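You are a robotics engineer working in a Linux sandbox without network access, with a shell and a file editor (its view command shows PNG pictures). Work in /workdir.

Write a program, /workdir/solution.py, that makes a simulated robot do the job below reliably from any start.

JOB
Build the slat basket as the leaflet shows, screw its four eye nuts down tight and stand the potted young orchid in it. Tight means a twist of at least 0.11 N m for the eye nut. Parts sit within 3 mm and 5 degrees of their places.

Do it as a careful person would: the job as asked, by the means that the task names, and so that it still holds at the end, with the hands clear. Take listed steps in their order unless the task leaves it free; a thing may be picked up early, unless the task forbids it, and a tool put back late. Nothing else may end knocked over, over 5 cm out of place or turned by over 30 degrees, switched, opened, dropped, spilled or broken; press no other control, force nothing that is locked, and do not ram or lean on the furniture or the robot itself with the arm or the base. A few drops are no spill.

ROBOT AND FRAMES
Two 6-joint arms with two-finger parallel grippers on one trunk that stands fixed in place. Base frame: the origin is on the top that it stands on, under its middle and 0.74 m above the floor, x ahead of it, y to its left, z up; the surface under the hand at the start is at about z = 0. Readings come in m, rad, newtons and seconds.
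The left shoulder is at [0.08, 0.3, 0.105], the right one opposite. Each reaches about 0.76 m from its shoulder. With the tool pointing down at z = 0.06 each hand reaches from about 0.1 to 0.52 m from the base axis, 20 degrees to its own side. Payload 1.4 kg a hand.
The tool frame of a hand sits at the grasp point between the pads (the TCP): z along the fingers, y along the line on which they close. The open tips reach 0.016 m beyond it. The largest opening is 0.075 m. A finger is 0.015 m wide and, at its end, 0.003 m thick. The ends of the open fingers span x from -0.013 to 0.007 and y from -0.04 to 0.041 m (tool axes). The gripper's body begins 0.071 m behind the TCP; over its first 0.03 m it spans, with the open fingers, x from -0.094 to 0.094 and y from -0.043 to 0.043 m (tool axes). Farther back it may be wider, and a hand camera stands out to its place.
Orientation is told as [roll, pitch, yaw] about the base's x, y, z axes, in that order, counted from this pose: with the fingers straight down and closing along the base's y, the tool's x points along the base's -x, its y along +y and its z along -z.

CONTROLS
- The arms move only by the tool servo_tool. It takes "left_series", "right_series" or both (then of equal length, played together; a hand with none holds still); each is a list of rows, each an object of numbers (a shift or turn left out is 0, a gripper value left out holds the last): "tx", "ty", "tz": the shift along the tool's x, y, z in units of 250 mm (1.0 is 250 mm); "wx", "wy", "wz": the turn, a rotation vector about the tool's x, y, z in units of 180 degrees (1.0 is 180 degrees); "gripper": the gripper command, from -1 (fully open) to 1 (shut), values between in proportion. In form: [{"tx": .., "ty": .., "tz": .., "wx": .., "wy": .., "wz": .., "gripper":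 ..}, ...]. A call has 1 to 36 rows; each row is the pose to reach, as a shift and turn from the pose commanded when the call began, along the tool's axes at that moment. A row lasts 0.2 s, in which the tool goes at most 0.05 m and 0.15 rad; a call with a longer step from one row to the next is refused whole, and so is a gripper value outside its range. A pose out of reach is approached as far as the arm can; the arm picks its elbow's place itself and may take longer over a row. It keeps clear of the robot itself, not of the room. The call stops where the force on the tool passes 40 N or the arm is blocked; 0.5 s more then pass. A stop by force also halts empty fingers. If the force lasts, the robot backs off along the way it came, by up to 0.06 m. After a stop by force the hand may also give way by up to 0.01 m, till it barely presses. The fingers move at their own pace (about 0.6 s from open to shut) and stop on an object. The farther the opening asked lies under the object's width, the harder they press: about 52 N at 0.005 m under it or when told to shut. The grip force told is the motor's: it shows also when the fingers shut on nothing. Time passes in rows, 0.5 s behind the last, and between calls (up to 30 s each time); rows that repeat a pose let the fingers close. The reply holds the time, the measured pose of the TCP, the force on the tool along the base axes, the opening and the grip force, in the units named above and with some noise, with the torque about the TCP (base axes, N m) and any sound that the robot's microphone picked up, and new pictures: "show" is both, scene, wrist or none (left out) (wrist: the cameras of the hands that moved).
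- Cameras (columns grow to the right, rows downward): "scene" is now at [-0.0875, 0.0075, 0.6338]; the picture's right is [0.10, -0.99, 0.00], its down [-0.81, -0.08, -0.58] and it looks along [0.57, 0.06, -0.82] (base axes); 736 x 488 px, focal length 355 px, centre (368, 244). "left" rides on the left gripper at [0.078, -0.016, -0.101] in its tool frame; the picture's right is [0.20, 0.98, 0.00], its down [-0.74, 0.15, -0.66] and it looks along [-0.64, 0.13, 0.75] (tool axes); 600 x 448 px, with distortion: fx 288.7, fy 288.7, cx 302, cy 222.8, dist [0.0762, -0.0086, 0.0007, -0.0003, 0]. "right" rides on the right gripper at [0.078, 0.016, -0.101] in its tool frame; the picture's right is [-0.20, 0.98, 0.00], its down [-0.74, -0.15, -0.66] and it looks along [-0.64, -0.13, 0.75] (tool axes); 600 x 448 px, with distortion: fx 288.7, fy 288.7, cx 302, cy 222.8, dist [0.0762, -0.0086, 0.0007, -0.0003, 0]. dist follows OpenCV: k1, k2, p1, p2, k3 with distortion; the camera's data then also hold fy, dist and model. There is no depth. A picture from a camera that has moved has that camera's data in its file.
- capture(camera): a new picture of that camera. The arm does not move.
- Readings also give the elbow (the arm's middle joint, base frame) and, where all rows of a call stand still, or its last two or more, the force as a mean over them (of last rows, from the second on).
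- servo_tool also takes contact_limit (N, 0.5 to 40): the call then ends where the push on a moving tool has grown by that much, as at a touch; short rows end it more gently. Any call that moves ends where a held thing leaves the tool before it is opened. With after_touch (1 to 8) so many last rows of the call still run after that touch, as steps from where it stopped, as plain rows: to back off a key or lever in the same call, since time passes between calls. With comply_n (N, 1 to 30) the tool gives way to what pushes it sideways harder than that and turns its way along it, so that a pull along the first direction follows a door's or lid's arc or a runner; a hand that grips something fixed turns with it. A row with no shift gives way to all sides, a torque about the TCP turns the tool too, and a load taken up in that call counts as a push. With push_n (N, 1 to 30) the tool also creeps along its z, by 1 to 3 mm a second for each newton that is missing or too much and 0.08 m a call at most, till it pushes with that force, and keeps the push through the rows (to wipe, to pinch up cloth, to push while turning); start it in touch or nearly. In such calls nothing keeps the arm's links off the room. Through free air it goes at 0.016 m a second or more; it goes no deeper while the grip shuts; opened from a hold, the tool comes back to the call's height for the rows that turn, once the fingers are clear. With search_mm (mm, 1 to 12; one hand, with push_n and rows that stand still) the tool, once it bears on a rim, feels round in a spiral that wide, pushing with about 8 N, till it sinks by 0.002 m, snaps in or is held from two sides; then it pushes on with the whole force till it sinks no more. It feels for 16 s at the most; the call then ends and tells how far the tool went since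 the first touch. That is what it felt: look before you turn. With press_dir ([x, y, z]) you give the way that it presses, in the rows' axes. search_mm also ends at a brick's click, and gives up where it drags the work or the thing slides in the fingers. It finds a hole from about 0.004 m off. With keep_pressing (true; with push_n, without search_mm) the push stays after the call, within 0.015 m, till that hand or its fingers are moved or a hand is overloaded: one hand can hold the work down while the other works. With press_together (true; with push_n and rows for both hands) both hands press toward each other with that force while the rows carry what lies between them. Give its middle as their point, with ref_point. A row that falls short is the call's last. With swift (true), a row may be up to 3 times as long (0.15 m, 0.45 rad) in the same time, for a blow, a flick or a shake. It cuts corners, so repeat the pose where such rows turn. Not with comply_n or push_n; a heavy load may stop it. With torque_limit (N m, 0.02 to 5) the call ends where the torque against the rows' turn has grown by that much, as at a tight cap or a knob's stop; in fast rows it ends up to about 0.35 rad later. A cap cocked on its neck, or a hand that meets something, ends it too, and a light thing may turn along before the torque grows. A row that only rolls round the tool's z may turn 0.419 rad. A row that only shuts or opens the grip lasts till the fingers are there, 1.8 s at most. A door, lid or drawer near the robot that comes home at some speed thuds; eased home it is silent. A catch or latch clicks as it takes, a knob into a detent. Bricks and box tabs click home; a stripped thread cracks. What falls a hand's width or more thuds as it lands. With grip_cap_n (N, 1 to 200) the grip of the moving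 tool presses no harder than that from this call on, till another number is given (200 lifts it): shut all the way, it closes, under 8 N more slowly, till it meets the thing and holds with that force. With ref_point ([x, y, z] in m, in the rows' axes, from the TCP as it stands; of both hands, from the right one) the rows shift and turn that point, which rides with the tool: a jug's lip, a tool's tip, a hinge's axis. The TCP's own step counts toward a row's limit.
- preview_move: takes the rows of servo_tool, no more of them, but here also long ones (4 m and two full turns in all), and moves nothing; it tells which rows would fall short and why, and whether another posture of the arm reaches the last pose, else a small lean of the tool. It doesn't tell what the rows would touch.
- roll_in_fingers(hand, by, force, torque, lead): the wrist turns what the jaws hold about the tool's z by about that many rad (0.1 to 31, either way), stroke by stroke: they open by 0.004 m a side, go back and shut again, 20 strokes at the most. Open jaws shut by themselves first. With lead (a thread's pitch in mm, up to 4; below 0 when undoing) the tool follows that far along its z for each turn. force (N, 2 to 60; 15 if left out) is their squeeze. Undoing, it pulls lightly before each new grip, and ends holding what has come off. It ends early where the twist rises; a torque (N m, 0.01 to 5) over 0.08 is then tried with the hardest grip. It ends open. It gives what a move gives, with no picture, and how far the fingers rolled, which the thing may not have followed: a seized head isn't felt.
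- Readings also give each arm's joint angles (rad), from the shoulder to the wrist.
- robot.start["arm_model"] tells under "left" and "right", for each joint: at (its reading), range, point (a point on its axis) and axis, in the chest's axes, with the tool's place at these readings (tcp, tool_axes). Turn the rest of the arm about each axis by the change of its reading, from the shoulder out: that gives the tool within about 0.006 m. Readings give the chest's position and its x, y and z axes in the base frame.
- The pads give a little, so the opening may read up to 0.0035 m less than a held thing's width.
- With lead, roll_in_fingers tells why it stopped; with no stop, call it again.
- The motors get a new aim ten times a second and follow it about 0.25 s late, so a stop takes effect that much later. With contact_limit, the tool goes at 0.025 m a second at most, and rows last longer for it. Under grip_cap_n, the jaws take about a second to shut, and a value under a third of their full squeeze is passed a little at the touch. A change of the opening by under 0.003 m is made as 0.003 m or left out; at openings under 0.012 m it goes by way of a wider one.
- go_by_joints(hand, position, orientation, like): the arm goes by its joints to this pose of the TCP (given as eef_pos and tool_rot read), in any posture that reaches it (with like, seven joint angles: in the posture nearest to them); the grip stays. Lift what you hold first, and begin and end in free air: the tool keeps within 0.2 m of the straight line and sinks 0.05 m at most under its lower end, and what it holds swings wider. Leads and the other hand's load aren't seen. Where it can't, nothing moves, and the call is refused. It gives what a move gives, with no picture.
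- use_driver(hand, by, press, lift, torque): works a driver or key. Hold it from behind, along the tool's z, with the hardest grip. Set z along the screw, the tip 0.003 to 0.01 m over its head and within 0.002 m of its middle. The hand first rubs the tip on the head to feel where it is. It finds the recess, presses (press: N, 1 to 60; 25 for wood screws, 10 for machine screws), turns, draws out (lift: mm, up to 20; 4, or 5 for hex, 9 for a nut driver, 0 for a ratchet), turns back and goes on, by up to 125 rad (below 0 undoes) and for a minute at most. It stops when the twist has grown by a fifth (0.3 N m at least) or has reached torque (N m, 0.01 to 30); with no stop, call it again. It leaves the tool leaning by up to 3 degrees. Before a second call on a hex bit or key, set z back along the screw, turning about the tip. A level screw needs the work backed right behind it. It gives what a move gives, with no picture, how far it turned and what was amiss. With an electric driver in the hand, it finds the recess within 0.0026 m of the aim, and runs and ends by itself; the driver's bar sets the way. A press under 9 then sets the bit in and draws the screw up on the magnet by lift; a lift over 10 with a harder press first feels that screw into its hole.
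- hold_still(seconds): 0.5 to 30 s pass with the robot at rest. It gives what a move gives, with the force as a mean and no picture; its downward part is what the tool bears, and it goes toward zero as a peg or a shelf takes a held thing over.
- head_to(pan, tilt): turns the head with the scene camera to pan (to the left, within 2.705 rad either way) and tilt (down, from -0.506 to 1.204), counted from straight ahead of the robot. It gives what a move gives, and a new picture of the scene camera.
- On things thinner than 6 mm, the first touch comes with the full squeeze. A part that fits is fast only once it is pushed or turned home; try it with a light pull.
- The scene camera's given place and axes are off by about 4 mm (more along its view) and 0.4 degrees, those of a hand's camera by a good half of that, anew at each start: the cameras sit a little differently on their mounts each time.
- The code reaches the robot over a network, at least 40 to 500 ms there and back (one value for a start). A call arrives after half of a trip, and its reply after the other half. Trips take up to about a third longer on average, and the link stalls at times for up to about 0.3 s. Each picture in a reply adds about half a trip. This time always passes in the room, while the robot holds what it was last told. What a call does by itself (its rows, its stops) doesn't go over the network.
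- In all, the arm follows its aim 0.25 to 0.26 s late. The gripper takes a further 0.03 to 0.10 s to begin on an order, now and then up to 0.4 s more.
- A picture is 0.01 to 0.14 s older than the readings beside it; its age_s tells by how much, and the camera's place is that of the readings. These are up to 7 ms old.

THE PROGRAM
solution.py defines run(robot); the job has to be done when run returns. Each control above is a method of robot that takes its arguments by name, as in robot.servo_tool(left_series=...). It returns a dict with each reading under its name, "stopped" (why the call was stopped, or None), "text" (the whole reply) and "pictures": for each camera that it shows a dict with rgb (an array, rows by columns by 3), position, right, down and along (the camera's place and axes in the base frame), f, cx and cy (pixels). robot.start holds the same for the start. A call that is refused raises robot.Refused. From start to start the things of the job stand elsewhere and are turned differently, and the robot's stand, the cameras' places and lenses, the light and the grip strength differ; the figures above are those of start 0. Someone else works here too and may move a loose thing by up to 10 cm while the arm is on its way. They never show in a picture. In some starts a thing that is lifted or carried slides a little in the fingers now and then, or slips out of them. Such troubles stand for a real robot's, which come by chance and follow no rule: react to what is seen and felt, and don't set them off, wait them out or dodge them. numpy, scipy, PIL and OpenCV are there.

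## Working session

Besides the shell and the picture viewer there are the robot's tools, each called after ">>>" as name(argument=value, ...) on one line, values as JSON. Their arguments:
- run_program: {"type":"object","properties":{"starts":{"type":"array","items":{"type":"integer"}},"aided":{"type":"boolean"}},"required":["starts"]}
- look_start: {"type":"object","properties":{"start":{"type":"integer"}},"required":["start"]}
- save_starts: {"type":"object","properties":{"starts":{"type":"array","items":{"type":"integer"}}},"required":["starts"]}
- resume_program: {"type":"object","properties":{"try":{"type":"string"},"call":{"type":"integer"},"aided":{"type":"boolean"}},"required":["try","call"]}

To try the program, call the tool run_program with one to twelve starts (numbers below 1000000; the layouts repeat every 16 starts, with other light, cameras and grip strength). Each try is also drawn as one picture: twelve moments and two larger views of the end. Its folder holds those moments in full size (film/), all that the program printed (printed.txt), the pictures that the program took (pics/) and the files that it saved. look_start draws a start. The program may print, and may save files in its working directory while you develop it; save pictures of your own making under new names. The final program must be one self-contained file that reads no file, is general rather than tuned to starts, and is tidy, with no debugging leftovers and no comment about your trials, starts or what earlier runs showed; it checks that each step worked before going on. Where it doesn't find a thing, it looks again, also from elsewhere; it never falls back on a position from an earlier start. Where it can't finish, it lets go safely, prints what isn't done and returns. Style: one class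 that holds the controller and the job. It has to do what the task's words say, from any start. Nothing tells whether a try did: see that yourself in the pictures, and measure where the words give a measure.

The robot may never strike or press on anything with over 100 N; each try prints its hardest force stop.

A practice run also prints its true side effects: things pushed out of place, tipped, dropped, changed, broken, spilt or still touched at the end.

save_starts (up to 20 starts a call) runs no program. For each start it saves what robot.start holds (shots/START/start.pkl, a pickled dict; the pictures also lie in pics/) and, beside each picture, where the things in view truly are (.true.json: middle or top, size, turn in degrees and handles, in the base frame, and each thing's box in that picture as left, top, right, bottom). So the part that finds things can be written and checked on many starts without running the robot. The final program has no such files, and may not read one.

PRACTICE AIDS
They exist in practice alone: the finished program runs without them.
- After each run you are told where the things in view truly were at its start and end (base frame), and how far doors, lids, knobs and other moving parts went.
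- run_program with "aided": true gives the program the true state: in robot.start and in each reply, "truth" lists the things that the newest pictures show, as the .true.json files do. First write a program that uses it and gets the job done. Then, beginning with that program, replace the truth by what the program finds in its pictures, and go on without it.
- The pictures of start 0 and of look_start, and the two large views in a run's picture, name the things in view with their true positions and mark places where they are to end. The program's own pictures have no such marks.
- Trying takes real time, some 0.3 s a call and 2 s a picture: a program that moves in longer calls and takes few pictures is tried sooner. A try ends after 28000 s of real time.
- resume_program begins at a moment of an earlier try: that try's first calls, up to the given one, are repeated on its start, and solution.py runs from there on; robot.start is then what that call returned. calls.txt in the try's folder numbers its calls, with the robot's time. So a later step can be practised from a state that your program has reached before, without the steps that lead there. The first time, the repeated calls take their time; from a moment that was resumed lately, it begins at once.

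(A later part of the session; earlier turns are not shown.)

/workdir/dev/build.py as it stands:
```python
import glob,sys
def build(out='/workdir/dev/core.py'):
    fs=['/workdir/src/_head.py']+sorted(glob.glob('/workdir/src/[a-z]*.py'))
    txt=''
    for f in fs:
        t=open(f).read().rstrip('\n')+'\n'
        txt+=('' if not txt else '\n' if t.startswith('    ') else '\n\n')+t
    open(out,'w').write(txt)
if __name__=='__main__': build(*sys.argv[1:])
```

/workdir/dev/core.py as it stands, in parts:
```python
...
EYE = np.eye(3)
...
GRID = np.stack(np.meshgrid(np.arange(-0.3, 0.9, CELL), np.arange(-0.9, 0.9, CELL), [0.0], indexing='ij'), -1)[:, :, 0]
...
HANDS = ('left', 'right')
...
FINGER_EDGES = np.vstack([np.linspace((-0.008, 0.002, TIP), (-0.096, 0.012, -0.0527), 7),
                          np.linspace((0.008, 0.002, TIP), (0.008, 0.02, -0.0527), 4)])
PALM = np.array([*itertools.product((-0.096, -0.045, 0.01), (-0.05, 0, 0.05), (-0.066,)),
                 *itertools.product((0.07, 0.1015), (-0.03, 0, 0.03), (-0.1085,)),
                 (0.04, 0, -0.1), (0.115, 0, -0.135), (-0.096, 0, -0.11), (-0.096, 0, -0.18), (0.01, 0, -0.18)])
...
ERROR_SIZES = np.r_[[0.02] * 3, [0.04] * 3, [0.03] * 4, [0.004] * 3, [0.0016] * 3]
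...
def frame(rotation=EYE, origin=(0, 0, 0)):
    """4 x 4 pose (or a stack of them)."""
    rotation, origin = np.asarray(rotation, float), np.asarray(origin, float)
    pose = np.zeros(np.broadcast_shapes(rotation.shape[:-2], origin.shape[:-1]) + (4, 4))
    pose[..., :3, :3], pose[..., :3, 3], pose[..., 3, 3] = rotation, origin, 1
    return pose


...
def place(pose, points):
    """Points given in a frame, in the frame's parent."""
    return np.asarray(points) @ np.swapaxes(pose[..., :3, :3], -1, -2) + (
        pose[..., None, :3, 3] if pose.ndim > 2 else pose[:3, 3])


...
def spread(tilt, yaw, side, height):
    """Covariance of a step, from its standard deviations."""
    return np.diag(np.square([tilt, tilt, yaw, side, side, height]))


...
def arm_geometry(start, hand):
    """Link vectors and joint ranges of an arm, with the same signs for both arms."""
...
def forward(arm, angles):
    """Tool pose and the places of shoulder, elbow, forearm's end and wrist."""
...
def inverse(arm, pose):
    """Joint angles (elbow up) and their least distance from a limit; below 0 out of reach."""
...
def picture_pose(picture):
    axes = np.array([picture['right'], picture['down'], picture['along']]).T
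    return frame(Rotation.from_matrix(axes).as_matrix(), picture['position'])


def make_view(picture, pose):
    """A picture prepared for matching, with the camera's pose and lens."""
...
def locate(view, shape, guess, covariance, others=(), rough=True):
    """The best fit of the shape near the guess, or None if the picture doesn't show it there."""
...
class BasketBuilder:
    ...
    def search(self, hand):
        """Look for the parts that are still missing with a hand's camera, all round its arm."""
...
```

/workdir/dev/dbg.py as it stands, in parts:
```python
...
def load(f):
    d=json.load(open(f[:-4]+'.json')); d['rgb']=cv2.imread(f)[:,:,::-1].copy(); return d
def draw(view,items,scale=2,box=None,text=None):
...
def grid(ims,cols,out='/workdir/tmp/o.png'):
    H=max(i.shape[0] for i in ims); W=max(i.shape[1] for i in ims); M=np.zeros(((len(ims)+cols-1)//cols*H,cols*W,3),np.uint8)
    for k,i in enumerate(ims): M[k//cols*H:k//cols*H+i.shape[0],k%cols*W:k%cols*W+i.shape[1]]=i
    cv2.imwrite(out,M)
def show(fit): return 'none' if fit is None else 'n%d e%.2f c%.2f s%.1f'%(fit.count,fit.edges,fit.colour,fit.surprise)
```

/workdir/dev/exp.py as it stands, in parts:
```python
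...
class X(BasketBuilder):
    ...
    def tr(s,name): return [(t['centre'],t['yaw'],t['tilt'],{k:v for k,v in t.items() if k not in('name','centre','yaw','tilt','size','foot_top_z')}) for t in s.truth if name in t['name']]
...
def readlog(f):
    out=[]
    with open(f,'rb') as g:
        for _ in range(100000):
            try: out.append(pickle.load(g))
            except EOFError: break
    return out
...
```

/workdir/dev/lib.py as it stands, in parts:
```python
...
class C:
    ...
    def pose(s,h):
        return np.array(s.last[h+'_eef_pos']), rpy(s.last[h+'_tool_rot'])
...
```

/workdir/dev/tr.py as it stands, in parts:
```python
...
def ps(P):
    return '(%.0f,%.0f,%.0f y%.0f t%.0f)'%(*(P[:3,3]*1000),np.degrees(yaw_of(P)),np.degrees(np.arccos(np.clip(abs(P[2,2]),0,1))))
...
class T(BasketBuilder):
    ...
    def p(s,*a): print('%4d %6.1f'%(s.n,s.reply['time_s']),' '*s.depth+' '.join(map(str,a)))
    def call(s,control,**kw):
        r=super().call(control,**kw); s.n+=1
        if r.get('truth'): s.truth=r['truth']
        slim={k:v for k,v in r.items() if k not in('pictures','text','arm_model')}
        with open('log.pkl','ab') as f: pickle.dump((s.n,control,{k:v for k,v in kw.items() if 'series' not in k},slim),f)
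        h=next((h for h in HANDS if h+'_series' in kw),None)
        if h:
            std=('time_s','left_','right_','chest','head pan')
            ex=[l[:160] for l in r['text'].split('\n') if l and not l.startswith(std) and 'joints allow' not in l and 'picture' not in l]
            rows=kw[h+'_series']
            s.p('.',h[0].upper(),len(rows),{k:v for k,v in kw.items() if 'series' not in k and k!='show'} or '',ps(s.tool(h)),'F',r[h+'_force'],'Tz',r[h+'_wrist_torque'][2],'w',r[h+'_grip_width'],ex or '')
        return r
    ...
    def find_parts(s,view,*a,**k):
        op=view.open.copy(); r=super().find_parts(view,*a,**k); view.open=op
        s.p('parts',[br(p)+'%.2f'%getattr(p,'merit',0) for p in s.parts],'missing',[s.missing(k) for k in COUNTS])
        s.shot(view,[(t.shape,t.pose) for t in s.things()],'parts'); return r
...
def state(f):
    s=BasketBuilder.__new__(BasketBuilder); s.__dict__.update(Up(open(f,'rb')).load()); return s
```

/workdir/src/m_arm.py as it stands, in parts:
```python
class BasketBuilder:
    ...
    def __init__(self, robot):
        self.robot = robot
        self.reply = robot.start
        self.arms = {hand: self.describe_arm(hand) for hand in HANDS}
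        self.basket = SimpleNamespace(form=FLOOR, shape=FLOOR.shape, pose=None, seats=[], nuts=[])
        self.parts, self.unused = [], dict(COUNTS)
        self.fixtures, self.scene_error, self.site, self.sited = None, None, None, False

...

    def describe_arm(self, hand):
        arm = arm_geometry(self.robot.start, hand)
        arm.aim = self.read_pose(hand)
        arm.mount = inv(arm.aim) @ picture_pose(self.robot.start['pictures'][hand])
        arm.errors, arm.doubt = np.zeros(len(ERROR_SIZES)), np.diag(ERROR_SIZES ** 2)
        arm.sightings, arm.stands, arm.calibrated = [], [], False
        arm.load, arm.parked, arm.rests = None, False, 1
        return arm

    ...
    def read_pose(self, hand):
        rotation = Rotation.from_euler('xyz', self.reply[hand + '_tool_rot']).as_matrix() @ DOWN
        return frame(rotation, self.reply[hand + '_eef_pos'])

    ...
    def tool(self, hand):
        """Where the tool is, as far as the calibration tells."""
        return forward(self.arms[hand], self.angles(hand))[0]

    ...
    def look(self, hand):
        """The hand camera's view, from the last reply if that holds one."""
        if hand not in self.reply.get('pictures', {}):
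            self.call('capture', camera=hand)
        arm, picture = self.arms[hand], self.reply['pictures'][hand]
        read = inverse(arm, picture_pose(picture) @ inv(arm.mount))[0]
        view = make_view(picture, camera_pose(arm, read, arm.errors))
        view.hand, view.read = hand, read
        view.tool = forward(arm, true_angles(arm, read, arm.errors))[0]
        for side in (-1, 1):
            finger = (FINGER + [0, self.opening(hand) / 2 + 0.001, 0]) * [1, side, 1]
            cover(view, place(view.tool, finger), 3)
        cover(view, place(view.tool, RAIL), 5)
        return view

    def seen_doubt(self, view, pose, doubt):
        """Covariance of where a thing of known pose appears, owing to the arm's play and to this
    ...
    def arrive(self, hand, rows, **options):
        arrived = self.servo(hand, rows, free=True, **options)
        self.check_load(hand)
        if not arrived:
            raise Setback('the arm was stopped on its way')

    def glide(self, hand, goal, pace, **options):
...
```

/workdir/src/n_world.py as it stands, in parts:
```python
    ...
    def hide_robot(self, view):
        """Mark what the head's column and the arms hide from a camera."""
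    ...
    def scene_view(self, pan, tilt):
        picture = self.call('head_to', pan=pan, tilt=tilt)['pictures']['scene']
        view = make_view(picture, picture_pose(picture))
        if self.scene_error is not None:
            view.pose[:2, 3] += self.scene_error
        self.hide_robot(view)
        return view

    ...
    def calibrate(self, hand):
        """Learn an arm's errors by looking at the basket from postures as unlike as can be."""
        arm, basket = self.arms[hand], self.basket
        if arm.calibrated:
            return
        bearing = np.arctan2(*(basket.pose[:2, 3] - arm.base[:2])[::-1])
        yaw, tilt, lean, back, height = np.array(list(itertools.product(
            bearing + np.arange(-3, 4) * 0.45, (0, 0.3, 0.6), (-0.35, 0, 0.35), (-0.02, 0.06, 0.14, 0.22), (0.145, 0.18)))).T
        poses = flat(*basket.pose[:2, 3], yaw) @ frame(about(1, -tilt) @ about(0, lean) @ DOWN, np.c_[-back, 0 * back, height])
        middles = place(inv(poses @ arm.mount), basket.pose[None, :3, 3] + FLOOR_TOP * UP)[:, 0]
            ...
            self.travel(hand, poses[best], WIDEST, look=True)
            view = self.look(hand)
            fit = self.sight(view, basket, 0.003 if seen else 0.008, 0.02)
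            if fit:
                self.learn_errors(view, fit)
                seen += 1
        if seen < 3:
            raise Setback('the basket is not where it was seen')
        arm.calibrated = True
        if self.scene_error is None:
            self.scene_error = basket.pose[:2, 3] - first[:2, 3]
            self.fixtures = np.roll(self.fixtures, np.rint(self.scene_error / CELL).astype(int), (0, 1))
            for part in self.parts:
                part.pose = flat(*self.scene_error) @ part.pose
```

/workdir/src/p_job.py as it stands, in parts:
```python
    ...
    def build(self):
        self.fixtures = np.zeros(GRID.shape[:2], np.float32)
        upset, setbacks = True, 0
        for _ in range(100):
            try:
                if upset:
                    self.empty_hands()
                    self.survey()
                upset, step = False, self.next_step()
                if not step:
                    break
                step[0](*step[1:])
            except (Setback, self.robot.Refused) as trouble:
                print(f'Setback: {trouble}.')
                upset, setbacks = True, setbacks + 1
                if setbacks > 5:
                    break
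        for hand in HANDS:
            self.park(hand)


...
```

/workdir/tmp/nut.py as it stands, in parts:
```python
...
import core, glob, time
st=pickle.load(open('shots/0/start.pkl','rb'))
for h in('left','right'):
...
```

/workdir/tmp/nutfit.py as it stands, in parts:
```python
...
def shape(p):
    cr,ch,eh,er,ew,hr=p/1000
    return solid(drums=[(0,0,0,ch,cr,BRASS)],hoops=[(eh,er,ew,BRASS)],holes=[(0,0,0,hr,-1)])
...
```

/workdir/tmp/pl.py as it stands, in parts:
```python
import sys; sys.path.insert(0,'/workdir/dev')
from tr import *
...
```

>>> run_program(starts=[0,1])

```text
start 0: the program ran to its end; ended at 71 s after 502 calls; force stops 0; side effects: none; picture: runs/029_start0/film.png
truly, at the start (base frame, m): slat basket floor middle [0.397, 0.096, 0.049], turned -84.0 degrees; dark slat middle [0.439, 0.286, 0.008], turned 101.0 degrees; dark slat middle [0.214, 0.275, 0.008], turned 33.0 degrees; pale slat middle [0.312, -0.229, 0.008], turned -72.0 degrees; pale slat middle [0.373, -0.075, 0.008], turned -89.0 degrees; dark slat middle [0.199, 0.096, 0.008], turned 154.0 degrees; pale slat middle [0.548, -0.231, 0.008], turned 99.0 degrees; pale slat middle [0.43, -0.075, 0.008], turned -101.0 degrees; potted young orchid middle [0.318, -0.052, 0.06], turned -171.0 degrees; eye nut middle [0.475, 0.428, 0.006], turned -69.0 degrees; eye nut middle [0.227, -0.006, 0.006], turned -111.0 degrees; eye nut middle [0.203, -0.136, 0.006], turned -34.0 degrees; eye nut middle [0.334, 0.26, 0.006], turned 179.0 degrees; blue mister middle [0.401, 0.512, 0.042], turned -90.0 degrees; blue mister middle [0.453, 0.512, 0.042], turned -90.0 degrees; outlet block middle [0.375, 0.54, 0.009], turned -90.0 degrees
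truly, at the end (base frame, m): slat basket floor middle [0.397, 0.096, 0.049], turned -84.0 degrees; dark slat middle [0.439, 0.286, 0.008], turned 101.0 degrees; dark slat middle [0.214, 0.275, 0.008], turned 33.0 degrees; pale slat middle [0.312, -0.229, 0.008], turned -72.0 degrees; pale slat middle [0.373, -0.075, 0.008], turned -89.0 degrees; dark slat middle [0.199, 0.096, 0.008], turned 154.0 degrees; pale slat middle [0.548, -0.231, 0.008], turned 99.0 degrees; pale slat middle [0.43, -0.075, 0.008], turned -101.0 degrees; potted young orchid middle [0.318, -0.052, 0.06], turned -171.0 degrees; eye nut middle [0.475, 0.428, 0.006], turned -69.0 degrees; eye nut middle [0.227, -0.006, 0.006], turned -111.0 degrees; eye nut middle [0.203, -0.136, 0.006], turned -34.0 degrees; eye nut middle [0.334, 0.26, 0.006], turned 179.0 degrees; slat basket leaflet middle [0.592, 0.094, 0.133], turned -91.0 degrees; blue mister middle [0.401, 0.512, 0.042], turned -90.0 degrees; blue mister middle [0.453, 0.512, 0.042], turned -90.0 degrees
500 ['stopped', 'text', 'every row is in reach', 'pictures']

start 1: the program ran to its end; ended at 150 s after 502 calls; force stops 0; side effects: none; picture: runs/029_start1/film.png
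truly, at the start (base frame, m): slat basket floor middle [0.189, -0.007, 0.049], turned 163.0 degrees; dark slat middle [0.235, 0.338, 0.008], turned 172.0 degrees; dark slat middle [0.368, 0.209, 0.008], turned -86.0 degrees; pale slat middle [0.565, -0.272, 0.008], turned -47.0 degrees; pale slat middle [0.382, -0.149, 0.008], turned -91.0 degrees; dark slat middle [0.449, 0.225, 0.008], turned -86.0 degrees; dark slat middle [0.575, 0.324, 0.008], turned 17.0 degrees; pale slat middle [0.255, -0.198, 0.008], turned -112.0 degrees; pale slat middle [0.464, -0.088, 0.008], turned -39.0 degrees; potted young orchid middle [0.331, -0.034, 0.06], turned -89.0 degrees; eye nut middle [0.361, 0.355, 0.006], turned -105.0 degrees; eye nut middle [0.498, 0.015, 0.006], turned 96.0 degrees; eye nut middle [0.383, 0.046, 0.006], turned -148.0 degrees; eye nut middle [0.329, -0.149, 0.006], turned 66.0 degrees; blue mister middle [0.401, 0.462, 0.042], turned -90.0 degrees; blue mister middle [0.453, 0.462, 0.042], turned -90.0 degrees
truly, at the end (base frame, m): slat basket floor middle [0.189, -0.007, 0.049], turned 163.0 degrees; dark slat middle [0.235, 0.338, 0.008], turned 172.0 degrees; dark slat middle [0.368, 0.209, 0.008], turned -86.0 degrees; pale slat middle [0.565, -0.272, 0.008], turned -47.0 degrees; pale slat middle [0.382, -0.149, 0.008], turned -91.0 degrees; dark slat middle [0.449, 0.225, 0.008], turned -86.0 degrees; dark slat middle [0.575, 0.324, 0.008], turned 17.0 degrees; pale slat middle [0.255, -0.198, 0.008], turned -112.0 degrees; pale slat middle [0.464, -0.088, 0.008], turned -39.0 degrees; potted young orchid middle [0.331, -0.034, 0.06], turned -89.0 degrees; eye nut middle [0.361, 0.355, 0.006], turned -105.0 degrees; eye nut middle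 [0.498, 0.015, 0.006], turned 96.0 degrees; eye nut middle [0.383, 0.046, 0.006], turned -148.0 degrees; eye nut middle [0.329, -0.149, 0.006], turned 66.0 degrees; red dripper middle [0.349, 0.462, 0.027], turned -90.0 degrees; blue mister middle [0.401, 0.462, 0.042], turned -90.0 degrees
500 ['stopped', 'text', 'every row is in reach', 'pictures']
```

```bash
cd /workdir && cat > tmp/prev.py <<'E'
import sys; sys.path.insert(0,'/workdir/dev')
from tr import *
import re,collections
D=pickle.load(open('runs/029_start0/prev.pkl','rb'))+pickle.load(open('runs/029_start1/prev.pkl','rb'))
print(collections.Counter(re.sub(r'[-\d.]+','#',t)[:110] for _,t in D).most_common(8))
arm=arm_geometry(pickle.load(open('shots/0/start.pkl','rb')),'left'); print(arm.base,arm.links,arm.tool,arm.ranges)
P=np.array([p for p,_ in D]); bad=np.array(['body' in t or 'itself' in t or 'meet' in t for _,t in D]); ok=np.array(['every row is in reach' in t for _,t in D]); print(bad.sum(),ok.sum())
a=inverse(arm,P)[0]; J=forward(arm,a)[1]; pts=np.concatenate([place(P,np.vstack([PALM,FINGER_EDGES])),J[:,2:]],1)
dc=norm(pts[...,:2],axis=2).min(1); db=norm(pts[...,:2]-arm.base[:2],axis=2).min(1)
near=dc<db
for name,d,m in(('col',dc,near),('base',db,~near)):
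    print(name,[(round(lo,2),int((bad&m&(d>=lo)&(d<lo+0.01)).sum()),int((ok&m&(d>=lo)&(d<lo+0.01)).sum())) for lo in np.arange(0.02,0.14,0.01)])
E
python3 tmp/prev.py
```

```text
[('every row is in reach', 754), ("left hand would fall short: row # (row #: the arm would meet the robot's body; short by # m and # rad; no clea", 175), ('left hand would fall short: row # (row #: joint # at its end (# is at the shoulder); short by # m and # rad; a', 33), ("left hand would fall short: row # (row #: the arm would meet the robot's body; short by # m and # rad; another", 25), ('left hand would fall short: row # (row #: joint # at its end (# is at the shoulder); short by # m and # rad; n', 8), ('left hand would fall short: row # (row #: joint #, # at its end (# is at the shoulder); short by # m and # rad', 3), ('left hand would fall short: row # (row #: the arm would meet the other arm; short by # m and # rad; no clear p', 2)]
[0.0601 0.2999 0.    ] [[ 0.02   -0.      0.1049]
 [ 0.     -0.      0.264 ]
 [-0.0601  0.      0.2449]
 [-0.0001  0.      0.0741]] [0.044  0.     0.1662] [[-3.0194  2.5831]
 [-1.5359  2.0595]
 [ 0.0349  3.0543]
 [-1.5359  1.5359]
 [-1.5359  1.5359]
 [-2.0595  2.0595]]
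202 754
col [(np.float64(0.02), 21, 32), (np.float64(0.03), 10, 32), (np.float64(0.04), 2, 28), (np.float64(0.05), 2, 37), (np.float64(0.06), 0, 42), (np.float64(0.07), 3, 27), (np.float64(0.08), 2, 38), (np.float64(0.09), 2, 36), (np.float64(0.1), 2, 32), (np.float64(0.11), 0, 2), (np.float64(0.12), 0, 1), (np.float64(0.13), 0, 0)]
base [(np.float64(0.02), 3, 1), (np.float64(0.03), 30, 16), (np.float64(0.04), 32, 14), (np.float64(0.05), 24, 27), (np.float64(0.06), 19, 26), (np.float64(0.07), 15, 53), (np.float64(0.08), 15, 50), (np.float64(0.09), 6, 58), (np.float64(0.1), 4, 69), (np.float64(0.11), 3, 70), (np.float64(0.12), 2, 57), (np.float64(0.13), 0, 0)]
```

```bash
cd /workdir && cat >> tmp/prev.py <<'E'
print('----')
bad=np.array(["robot's body" in t for _,t in D])
def seg(p,a,b):
    a=a[...,None,:] if a.ndim>1 else a; b=b[...,None,:] if b.ndim>1 else b
    t=np.clip(((p-a)*(b-a)).sum(-1)/((b-a)**2).sum(-1),0,1); return norm(p-a-t[...,None]*(b-a),axis=-1)
hand=np.concatenate([place(P,np.vstack([PALM,FINGER_EDGES])),J[:,2:]],1)
d1=seg(hand,arm.base,arm.base+0.105*UP); d2=seg(hand,J[:,0],J[:,1]); d3=seg(hand,np.zeros(3),np.array([-0.1,0,0.35]))
F=np.c_[d1[:,:-2].min(1),d2[:,:-2].min(1),d3[:,:-2].min(1),d1[:,-2:].min(1),d2[:,-2:].min(1),d3[:,-2:].min(1),a[:,2]]
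o=np.argsort(-F[:,:3].min(1))
for k in o[bad[o]][:22]: print(F[k].round(3),ps(P[k]),a[k].round(1),re.search(r'short by ([\d.]+)',D[k][1]).group(1))
for th in(0.04,0.05,0.06,0.07,0.08): m=F[:,:3].min(1)<th; print(th,'bad left',(bad&~m).sum(),'ok lost',(ok&m).sum())
E
python3 tmp/prev.py | sed -n '/----/,$p'
```

```text
----
[0.131 0.112 0.428 0.215 0.188 0.483 2.359] (40,478,42 y-177 t27) [ 1.9 -0.2  2.4  1.2 -0.5 -1.9] 0.228
[0.363 0.244 0.11  0.485 0.252 0.196 1.12 ] (70,-231,78 y86 t32) [-1.6  0.7  1.1  0.8  0.1 -0. ] 0.031
[0.341 0.19  0.11  0.479 0.252 0.193 0.983] (61,-132,29 y51 t2) [-1.6  0.9  1.   1.3 -0.  -0.6] 0.01
[0.123 0.103 0.431 0.229 0.196 0.529 2.298] (74,480,33 y142 t17) [ 1.2 -0.1  2.3  1.2  0.  -1.9] 0.093
[0.108 0.102 0.404 0.194 0.17  0.453 2.644] (108,531,35 y-139 t38) [ 1.5 -0.5  2.6  0.4 -0.3 -0.6] 0.205
[0.118 0.099 0.407 0.21  0.186 0.503 2.417] (46,461,22 y-159 t12) [ 1.6 -0.2  2.4  1.  -0.2 -1.2] 0.208
[0.117 0.098 0.383 0.207 0.185 0.504 2.449] (34,466,29 y-147 t4) [ 1.4 -0.3  2.4  0.9  0.1 -0.9] 0.197
[0.114 0.096 0.403 0.202 0.177 0.455 2.401] (102,472,89 y10 t25) [ 2.  -0.4  2.4  1.2 -0.4  1.3] 0.15
[0.333 0.263 0.092 0.397 0.252 0.212 1.591] (43,-91,32 y-167 t28) [-1.3  0.6  1.6  1.1 -0.5  1.5] 0.042
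[0.114 0.091 0.418 0.218 0.183 0.504 2.303] (59,442,89 y167 t31) [ 0.9 -0.1  2.3  1.4  0.3 -1. ] 0.119
[0.105 0.09  0.132 0.179 0.159 0.182 2.549] (163,183,24 y30 t19) [-1.4 -0.2  2.5  1.   0.3 -1.2] 0.01
[0.11  0.09  0.403 0.209 0.184 0.493 2.396] (52,457,48 y-163 t7) [ 1.5 -0.3  2.4  1.1 -0.1 -1.2] 0.18
[0.102 0.089 0.127 0.162 0.145 0.246 2.627] (74,131,29 y29 t38) [-1.1 -0.5  2.6  0.9 -0.7 -1.5] 0.025
[0.107 0.089 0.402 0.214 0.187 0.443 2.328] (118,490,140 y25 t30) [ 1.9 -0.5  2.3  1.3 -0.5  1.7] 0.121
[0.106 0.085 0.403 0.225 0.19  0.489 2.259] (84,425,92 y-179 t13) [ 1.3 -0.4  2.3  1.4 -0.2 -1.3] 0.052
[0.227 0.127 0.084 0.376 0.252 0.198 1.597] (87,26,50 y124 t21) [-1.3  0.5  1.6  1.4 -0.1  0.3] 0.008
[0.095 0.083 0.111 0.174 0.154 0.266 2.564] (77,129,30 y-136 t19) [-0.9 -0.3  2.6  1.  -0.3  1.6] 0.014
[0.083 0.093 0.13  0.159 0.138 0.203 2.803] (148,81,33 y127 t48) [-1.4 -0.6  2.8  0.2  0.4  0.3] 0.029
[0.093 0.082 0.402 0.158 0.139 0.454 2.655] (69,455,23 y173 t20) [ 0.9 -0.4  2.7  0.9  0.4 -1. ] 0.154
[0.1   0.079 0.382 0.208 0.177 0.419 2.352] (53,441,96 y2 t31) [ 2.4 -0.2  2.4  1.3 -0.4  0.7] 0.169
[0.096 0.078 0.138 0.19  0.167 0.215 2.465] (135,190,33 y32 t10) [-1.2 -0.3  2.5  1.1 -0.  -1.3] 0.015
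[0.097 0.077 0.123 0.19  0.165 0.174 2.443] (46,159,68 y-22 t26) [-2.4 -0.3  2.4  1.2  0.4 -1.1] 0.133
0.04 bad left 123 ok lost 8
0.05 bad left 82 ok lost 32
0.06 bad left 56 ok lost 66
0.07 bad left 32 ok lost 141
0.08 bad left 19 ok lost 248
```

```bash
cd /workdir && cat >> tmp/prev.py <<'E'
print('====')
sh=np.array([float(re.search(r'short by ([\d.]+)',t).group(1)) if 'short by' in t else 0 for _,t in D]); b2=bad&(sh<0.06)&(P[:,0,3]>0.1); ok2=ok&(P[:,0,3]>0.1)
print(b2.sum(),ok2.sum())
hd=hand[:,:-2]; dc=norm(hd[...,:2],axis=2).min(1); db=np.where(hd[...,2]<0.17,norm(hd[...,:2]-arm.base[:2],axis=2),1).min(1)
for e in(2.3,2.4,2.5,2.6,3.1):
  for rc,rb in((0.045,0.06),(0.06,0.07),(0.07,0.08),(0.08,0.09)):
    m=(a[:,2]>e)|(dc<rc)|(db<rb); print(e,rc,rb,'bad left',(b2&~m).sum(),'ok lost',(ok2&m).sum(),end=' | ')
  print()
E
python3 tmp/prev.py | sed -n '/====/,$p'
```

```text
====
66 606
2.3 0.045 0.06 bad left 3 ok lost 217 | 2.3 0.06 0.07 bad left 3 ok lost 251 | 2.3 0.07 0.08 bad left 3 ok lost 275 | 2.3 0.08 0.09 bad left 3 ok lost 294 | 
2.4 0.045 0.06 bad left 4 ok lost 147 | 2.4 0.06 0.07 bad left 4 ok lost 188 | 2.4 0.07 0.08 bad left 4 ok lost 222 | 2.4 0.08 0.09 bad left 3 ok lost 252 | 
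2.5 0.045 0.06 bad left 13 ok lost 98 | 2.5 0.06 0.07 bad left 12 ok lost 143 | 2.5 0.07 0.08 bad left 6 ok lost 183 | 2.5 0.08 0.09 bad left 4 ok lost 217 | 
2.6 0.045 0.06 bad left 23 ok lost 72 | 2.6 0.06 0.07 bad left 18 ok lost 120 | 2.6 0.07 0.08 bad left 10 ok lost 163 | 2.6 0.08 0.09 bad left 6 ok lost 200 | 
3.1 0.045 0.06 bad left 30 ok lost 54 | 3.1 0.06 0.07 bad left 22 ok lost 104 | 3.1 0.07 0.08 bad left 13 ok lost 150 | 3.1 0.08 0.09 bad left 6 ok lost 195 | 
```

```bash
cd /workdir && ls runs/028_start17/pics | head -12; head -12 runs/028_start17/calls.txt | cut -c1-150; cat runs/028_start17/pics/$(ls runs/028_start17/pics | grep left.json | sed -n 3p) | cut -c1-600; du -sh runs
```

```text
000_left.json
000_left.png
000_right.json
000_right.png
000_scene.json
000_scene.png
004_scene.json
004_scene.png
005_left.json
005_left.png
007_left.json
007_left.png
1 3.2 s servo_tool
2 6.4 s servo_tool
3 7.7 s head_to
4 25.9 s servo_tool
5 29.2 s servo_tool
6 33.4 s servo_tool
7 36.4 s servo_tool
8 40.0 s servo_tool
9 44.7 s servo_tool
10 47.8 s servo_tool
11 49.9 s servo_tool
12 51.2 s servo_tool
{"position": [0.076, 0.1173, 0.2377], "right": [0.7006, 0.6913, 0.1768], "down": [0.2123, -0.4386, 0.8733], "along": [0.6813, -0.5743, -0.4539], "f": 288.7, "cx": 302.0, "cy": 222.8, "fy": 288.7, "dist": [0.0762, -0.0086, 0.0007, -0.0003, 0], "model": "radial", "age_s": 0.032}
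1.6G	runs
```

```bash
cd /workdir && df -h . | tail -1 && cat >> dev/tr.py <<'E'
def view_at(run,n,later=False):
    """State at the step that holds call n (arm errors from the next dump), and that call's view."""
    import glob
    d=glob.glob('/workdir/runs/%s*'%run)[0]; L=readlog(d+'/log.pkl'); S=sorted(glob.glob(d+'/st*.pkl')); at=[int(f[-8:-4]) for f in S]
    k=max(i for i,a in enumerate(at) if a<n); s=state(S[k]); nx=state(S[min(k+1,len(S)-1)])
    for h in HANDS:
        s.arms[h]=nx.arms[h]; s.arms[h].__dict__.setdefault('shift',np.zeros(3)); s.arms[h].__dict__.setdefault('shunned',[]); s.arms[h].load=None
    P=[f for f in sorted(glob.glob(d+'/pics/*.png'),key=lambda f:int(os.path.basename(f).split('_')[0])) if not os.path.basename(f).startswith('000')]
    C=[e for e in L if e[1] in('head_to','capture') or e[2].get('show')=='wrist']
    i=[e[0] for e in C].index(n); cam=P[i].split('_')[-1][:-4]; pic=load(P[i]); s.reply={**C[i][3],'pictures':{cam:pic}}
    if cam=='scene':
        v=make_view(pic,picture_pose(pic)); s.hide_robot(v)
    else: v=s.look(cam)
    return s,v
E
python3 - <<'E'
import re
def sub(p,a,b,c=1):
    s=open('/workdir/'+p).read(); assert s.count(a)>=1,(p,a); open('/workdir/'+p,'w').write(s.replace(a,b) if c==0 else s.replace(a,b,c))
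sub('dev/tr.py',"op=view.open.copy(); r=super().find_parts(view,*a,**k); view.open=op","op=view.open.copy(); r=super().find_parts(view,*a,**k); view=SimpleNamespace(**{**view.__dict__,'open':op})")
sub('src/m_arm.py',"self.fixtures, self.scene_error, self.site, self.sited = None, None, None, False","self.fixtures, self.site, self.sited = np.zeros(GRID.shape[:2], np.float32), None, False")
sub('src/m_arm.py',"""        self.arms = {hand: self.describe_arm(hand) for hand in HANDS}
""","""        self.arms = {hand: arm_geometry(robot.start, hand) for hand in HANDS}
        for hand, arm in self.arms.items():
            arm.shift, arm.errors, arm.doubt = np.zeros(3), np.zeros(len(ERROR_SIZES)), np.diag(ERROR_SIZES ** 2)
            arm.aim = self.read_pose(hand)
            arm.mount = inv(arm.aim) @ picture_pose(robot.start['pictures'][hand])
            arm.sightings, arm.stands, arm.shunned, arm.calibrated = [], [], [], False
            arm.load, arm.parked, arm.rests = None, False, 1
""")
s=open('/workdir/src/m_arm.py').read(); i=s.index('    def describe_arm'); j=s.index('    def call('); open('/workdir/src/m_arm.py','w').write(s[:i]+s[j:])
sub('src/m_arm.py',"return frame(rotation, self.reply[hand + '_eef_pos'])","return frame(rotation, self.reply[hand + '_eef_pos'] + self.arms[hand].shift)")
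sub('src/m_arm.py',"read = inverse(arm, picture_pose(picture) @ inv(arm.mount))[0]","read = inverse(arm, frame(EYE, arm.shift) @ picture_pose(picture) @ inv(arm.mount))[0]")
sub('src/m_arm.py',"""        if not arrived:
            raise""","""        if not arrived:
            self.arms[hand].shunned.append(rows[-1])
            raise""")
sub('src/n_world.py',"""        if self.scene_error is not None:
            view.pose[:2, 3] += self.scene_error
""","")
s=open('/workdir/src/n_world.py').read(); i=s.index('        arm.calibrated = True')
open('/workdir/src/n_world.py','w').write(s[:i]+'''        shift = first[:3, 3] - basket.pose[:3, 3]
        arm.base, arm.shift, arm.calibrated = arm.base + shift, arm.shift + shift, True
        arm.aim, basket.pose = frame(EYE, shift) @ arm.aim, frame(EYE, shift) @ basket.pose
''')
sub('src/n_world.py','''"""Learn an arm's errors by looking at the basket from postures as unlike as can be."""''','''"""Learn an arm's errors by looking at the basket from postures as unlike as can be. The arm's
        foot is then taken to stand so that it sees the basket where the other cameras do."""''')
sub('src/p_job.py',"        self.fixtures = np.zeros(GRID.shape[:2], np.float32)\n","")
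E
python3 dev/build.py; cat > tmp/refit.py <<'E'
import sys; sys.path.insert(0,'/workdir/dev')
from tr import *
ims=[]
for run,n in [('028_start17',k) for k in (22,40,72,91,108,122,157,154)]:
    try: s,v=view_at(run,n)
    except Exception as e: print(n,e); continue
    th=min(s.parts,key=lambda p:norm(p.pose[:3,3]-v.tool[:3,3])); arm=s.arms[v.hand]; out=[]
    for side in(0.008,0.012):
        D=s.seen_doubt(v,th.pose,arm.doubt)
        f=locate(v,th.shape,th.pose,D+spread(0.003,0.1,side,0.001)); out.append(show(f)+(ps(f.pose) if f else ''))
        if f:
            g=locate(v,th.shape,frame(f.pose[:3,:3],(*f.pose[:2,3],th.pose[2,3])),D+spread(0.003,0.03,0.004,0.001)); out.append('-> '+show(g)+(ps(g.pose) if g else ''))
    print(n,' '.join(out)); ims.append(draw(v,[(th.shape,f.pose if f else th.pose)],scale=1))
grid(ims,4)
E
python3 tmp/refit.py
```

```text
/dev/vda        252G  3.2G   78G   4% /
22 n55 e0.84 c0.86 s13.3(575,339,-0 y18 t1) -> n54 e0.83 c0.86 s5.6(574,338,1 y18 t2) n55 e0.82 c0.86 s10.3(575,339,-0 y18 t1) -> n54 e0.85 c0.86 s5.5(574,338,1 y18 t2)
40 n81 e0.70 c0.98 s7.1(233,350,5 y172 t0) -> n80 e0.79 c0.97 s5.1(234,349,5 y172 t1) n81 e0.79 c0.97 s6.2(234,349,5 y172 t0) -> n80 e0.79 c0.98 s6.5(234,350,5 y172 t1)
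72 n64 e0.64 c0.98 s10.9(564,-277,5 y133 t0) -> n64 e0.64 c0.98 s3.8(563,-277,5 y133 t0) n66 e0.64 c0.98 s7.5(564,-277,4 y133 t0) -> n51 e1.00 c1.00 s5.1(560,-273,5 y133 t0)
91 91 is not in list
108 n58 e0.59 c0.98 s10.7(451,231,3 y94 t0) -> n58 e0.62 c0.98 s7.3(451,231,3 y94 t1) n58 e0.60 c0.98 s8.9(451,231,3 y94 t0) -> n58 e0.59 c0.98 s6.8(451,231,3 y94 t1)
122 122 is not in list
157 n68 e0.57 c0.97 s11.2(463,-92,4 y141 t0) -> n67 e0.60 c0.97 s6.2(463,-92,4 y141 t0) n67 e0.60 c0.97 s8.9(464,-92,4 y141 t0) -> n67 e0.60 c0.97 s6.2(463,-92,4 y141 t0)
154 n71 e0.94 c0.99 s8.8(473,-78,1 y142 t1) -> n70 e0.89 c0.99 s4.6(472,-77,2 y142 t1) n71 e0.94 c0.99 s7.1(473,-78,1 y142 t1) -> n70 e0.90 c0.99 s4.6(472,-77,2 y142 t1)
```

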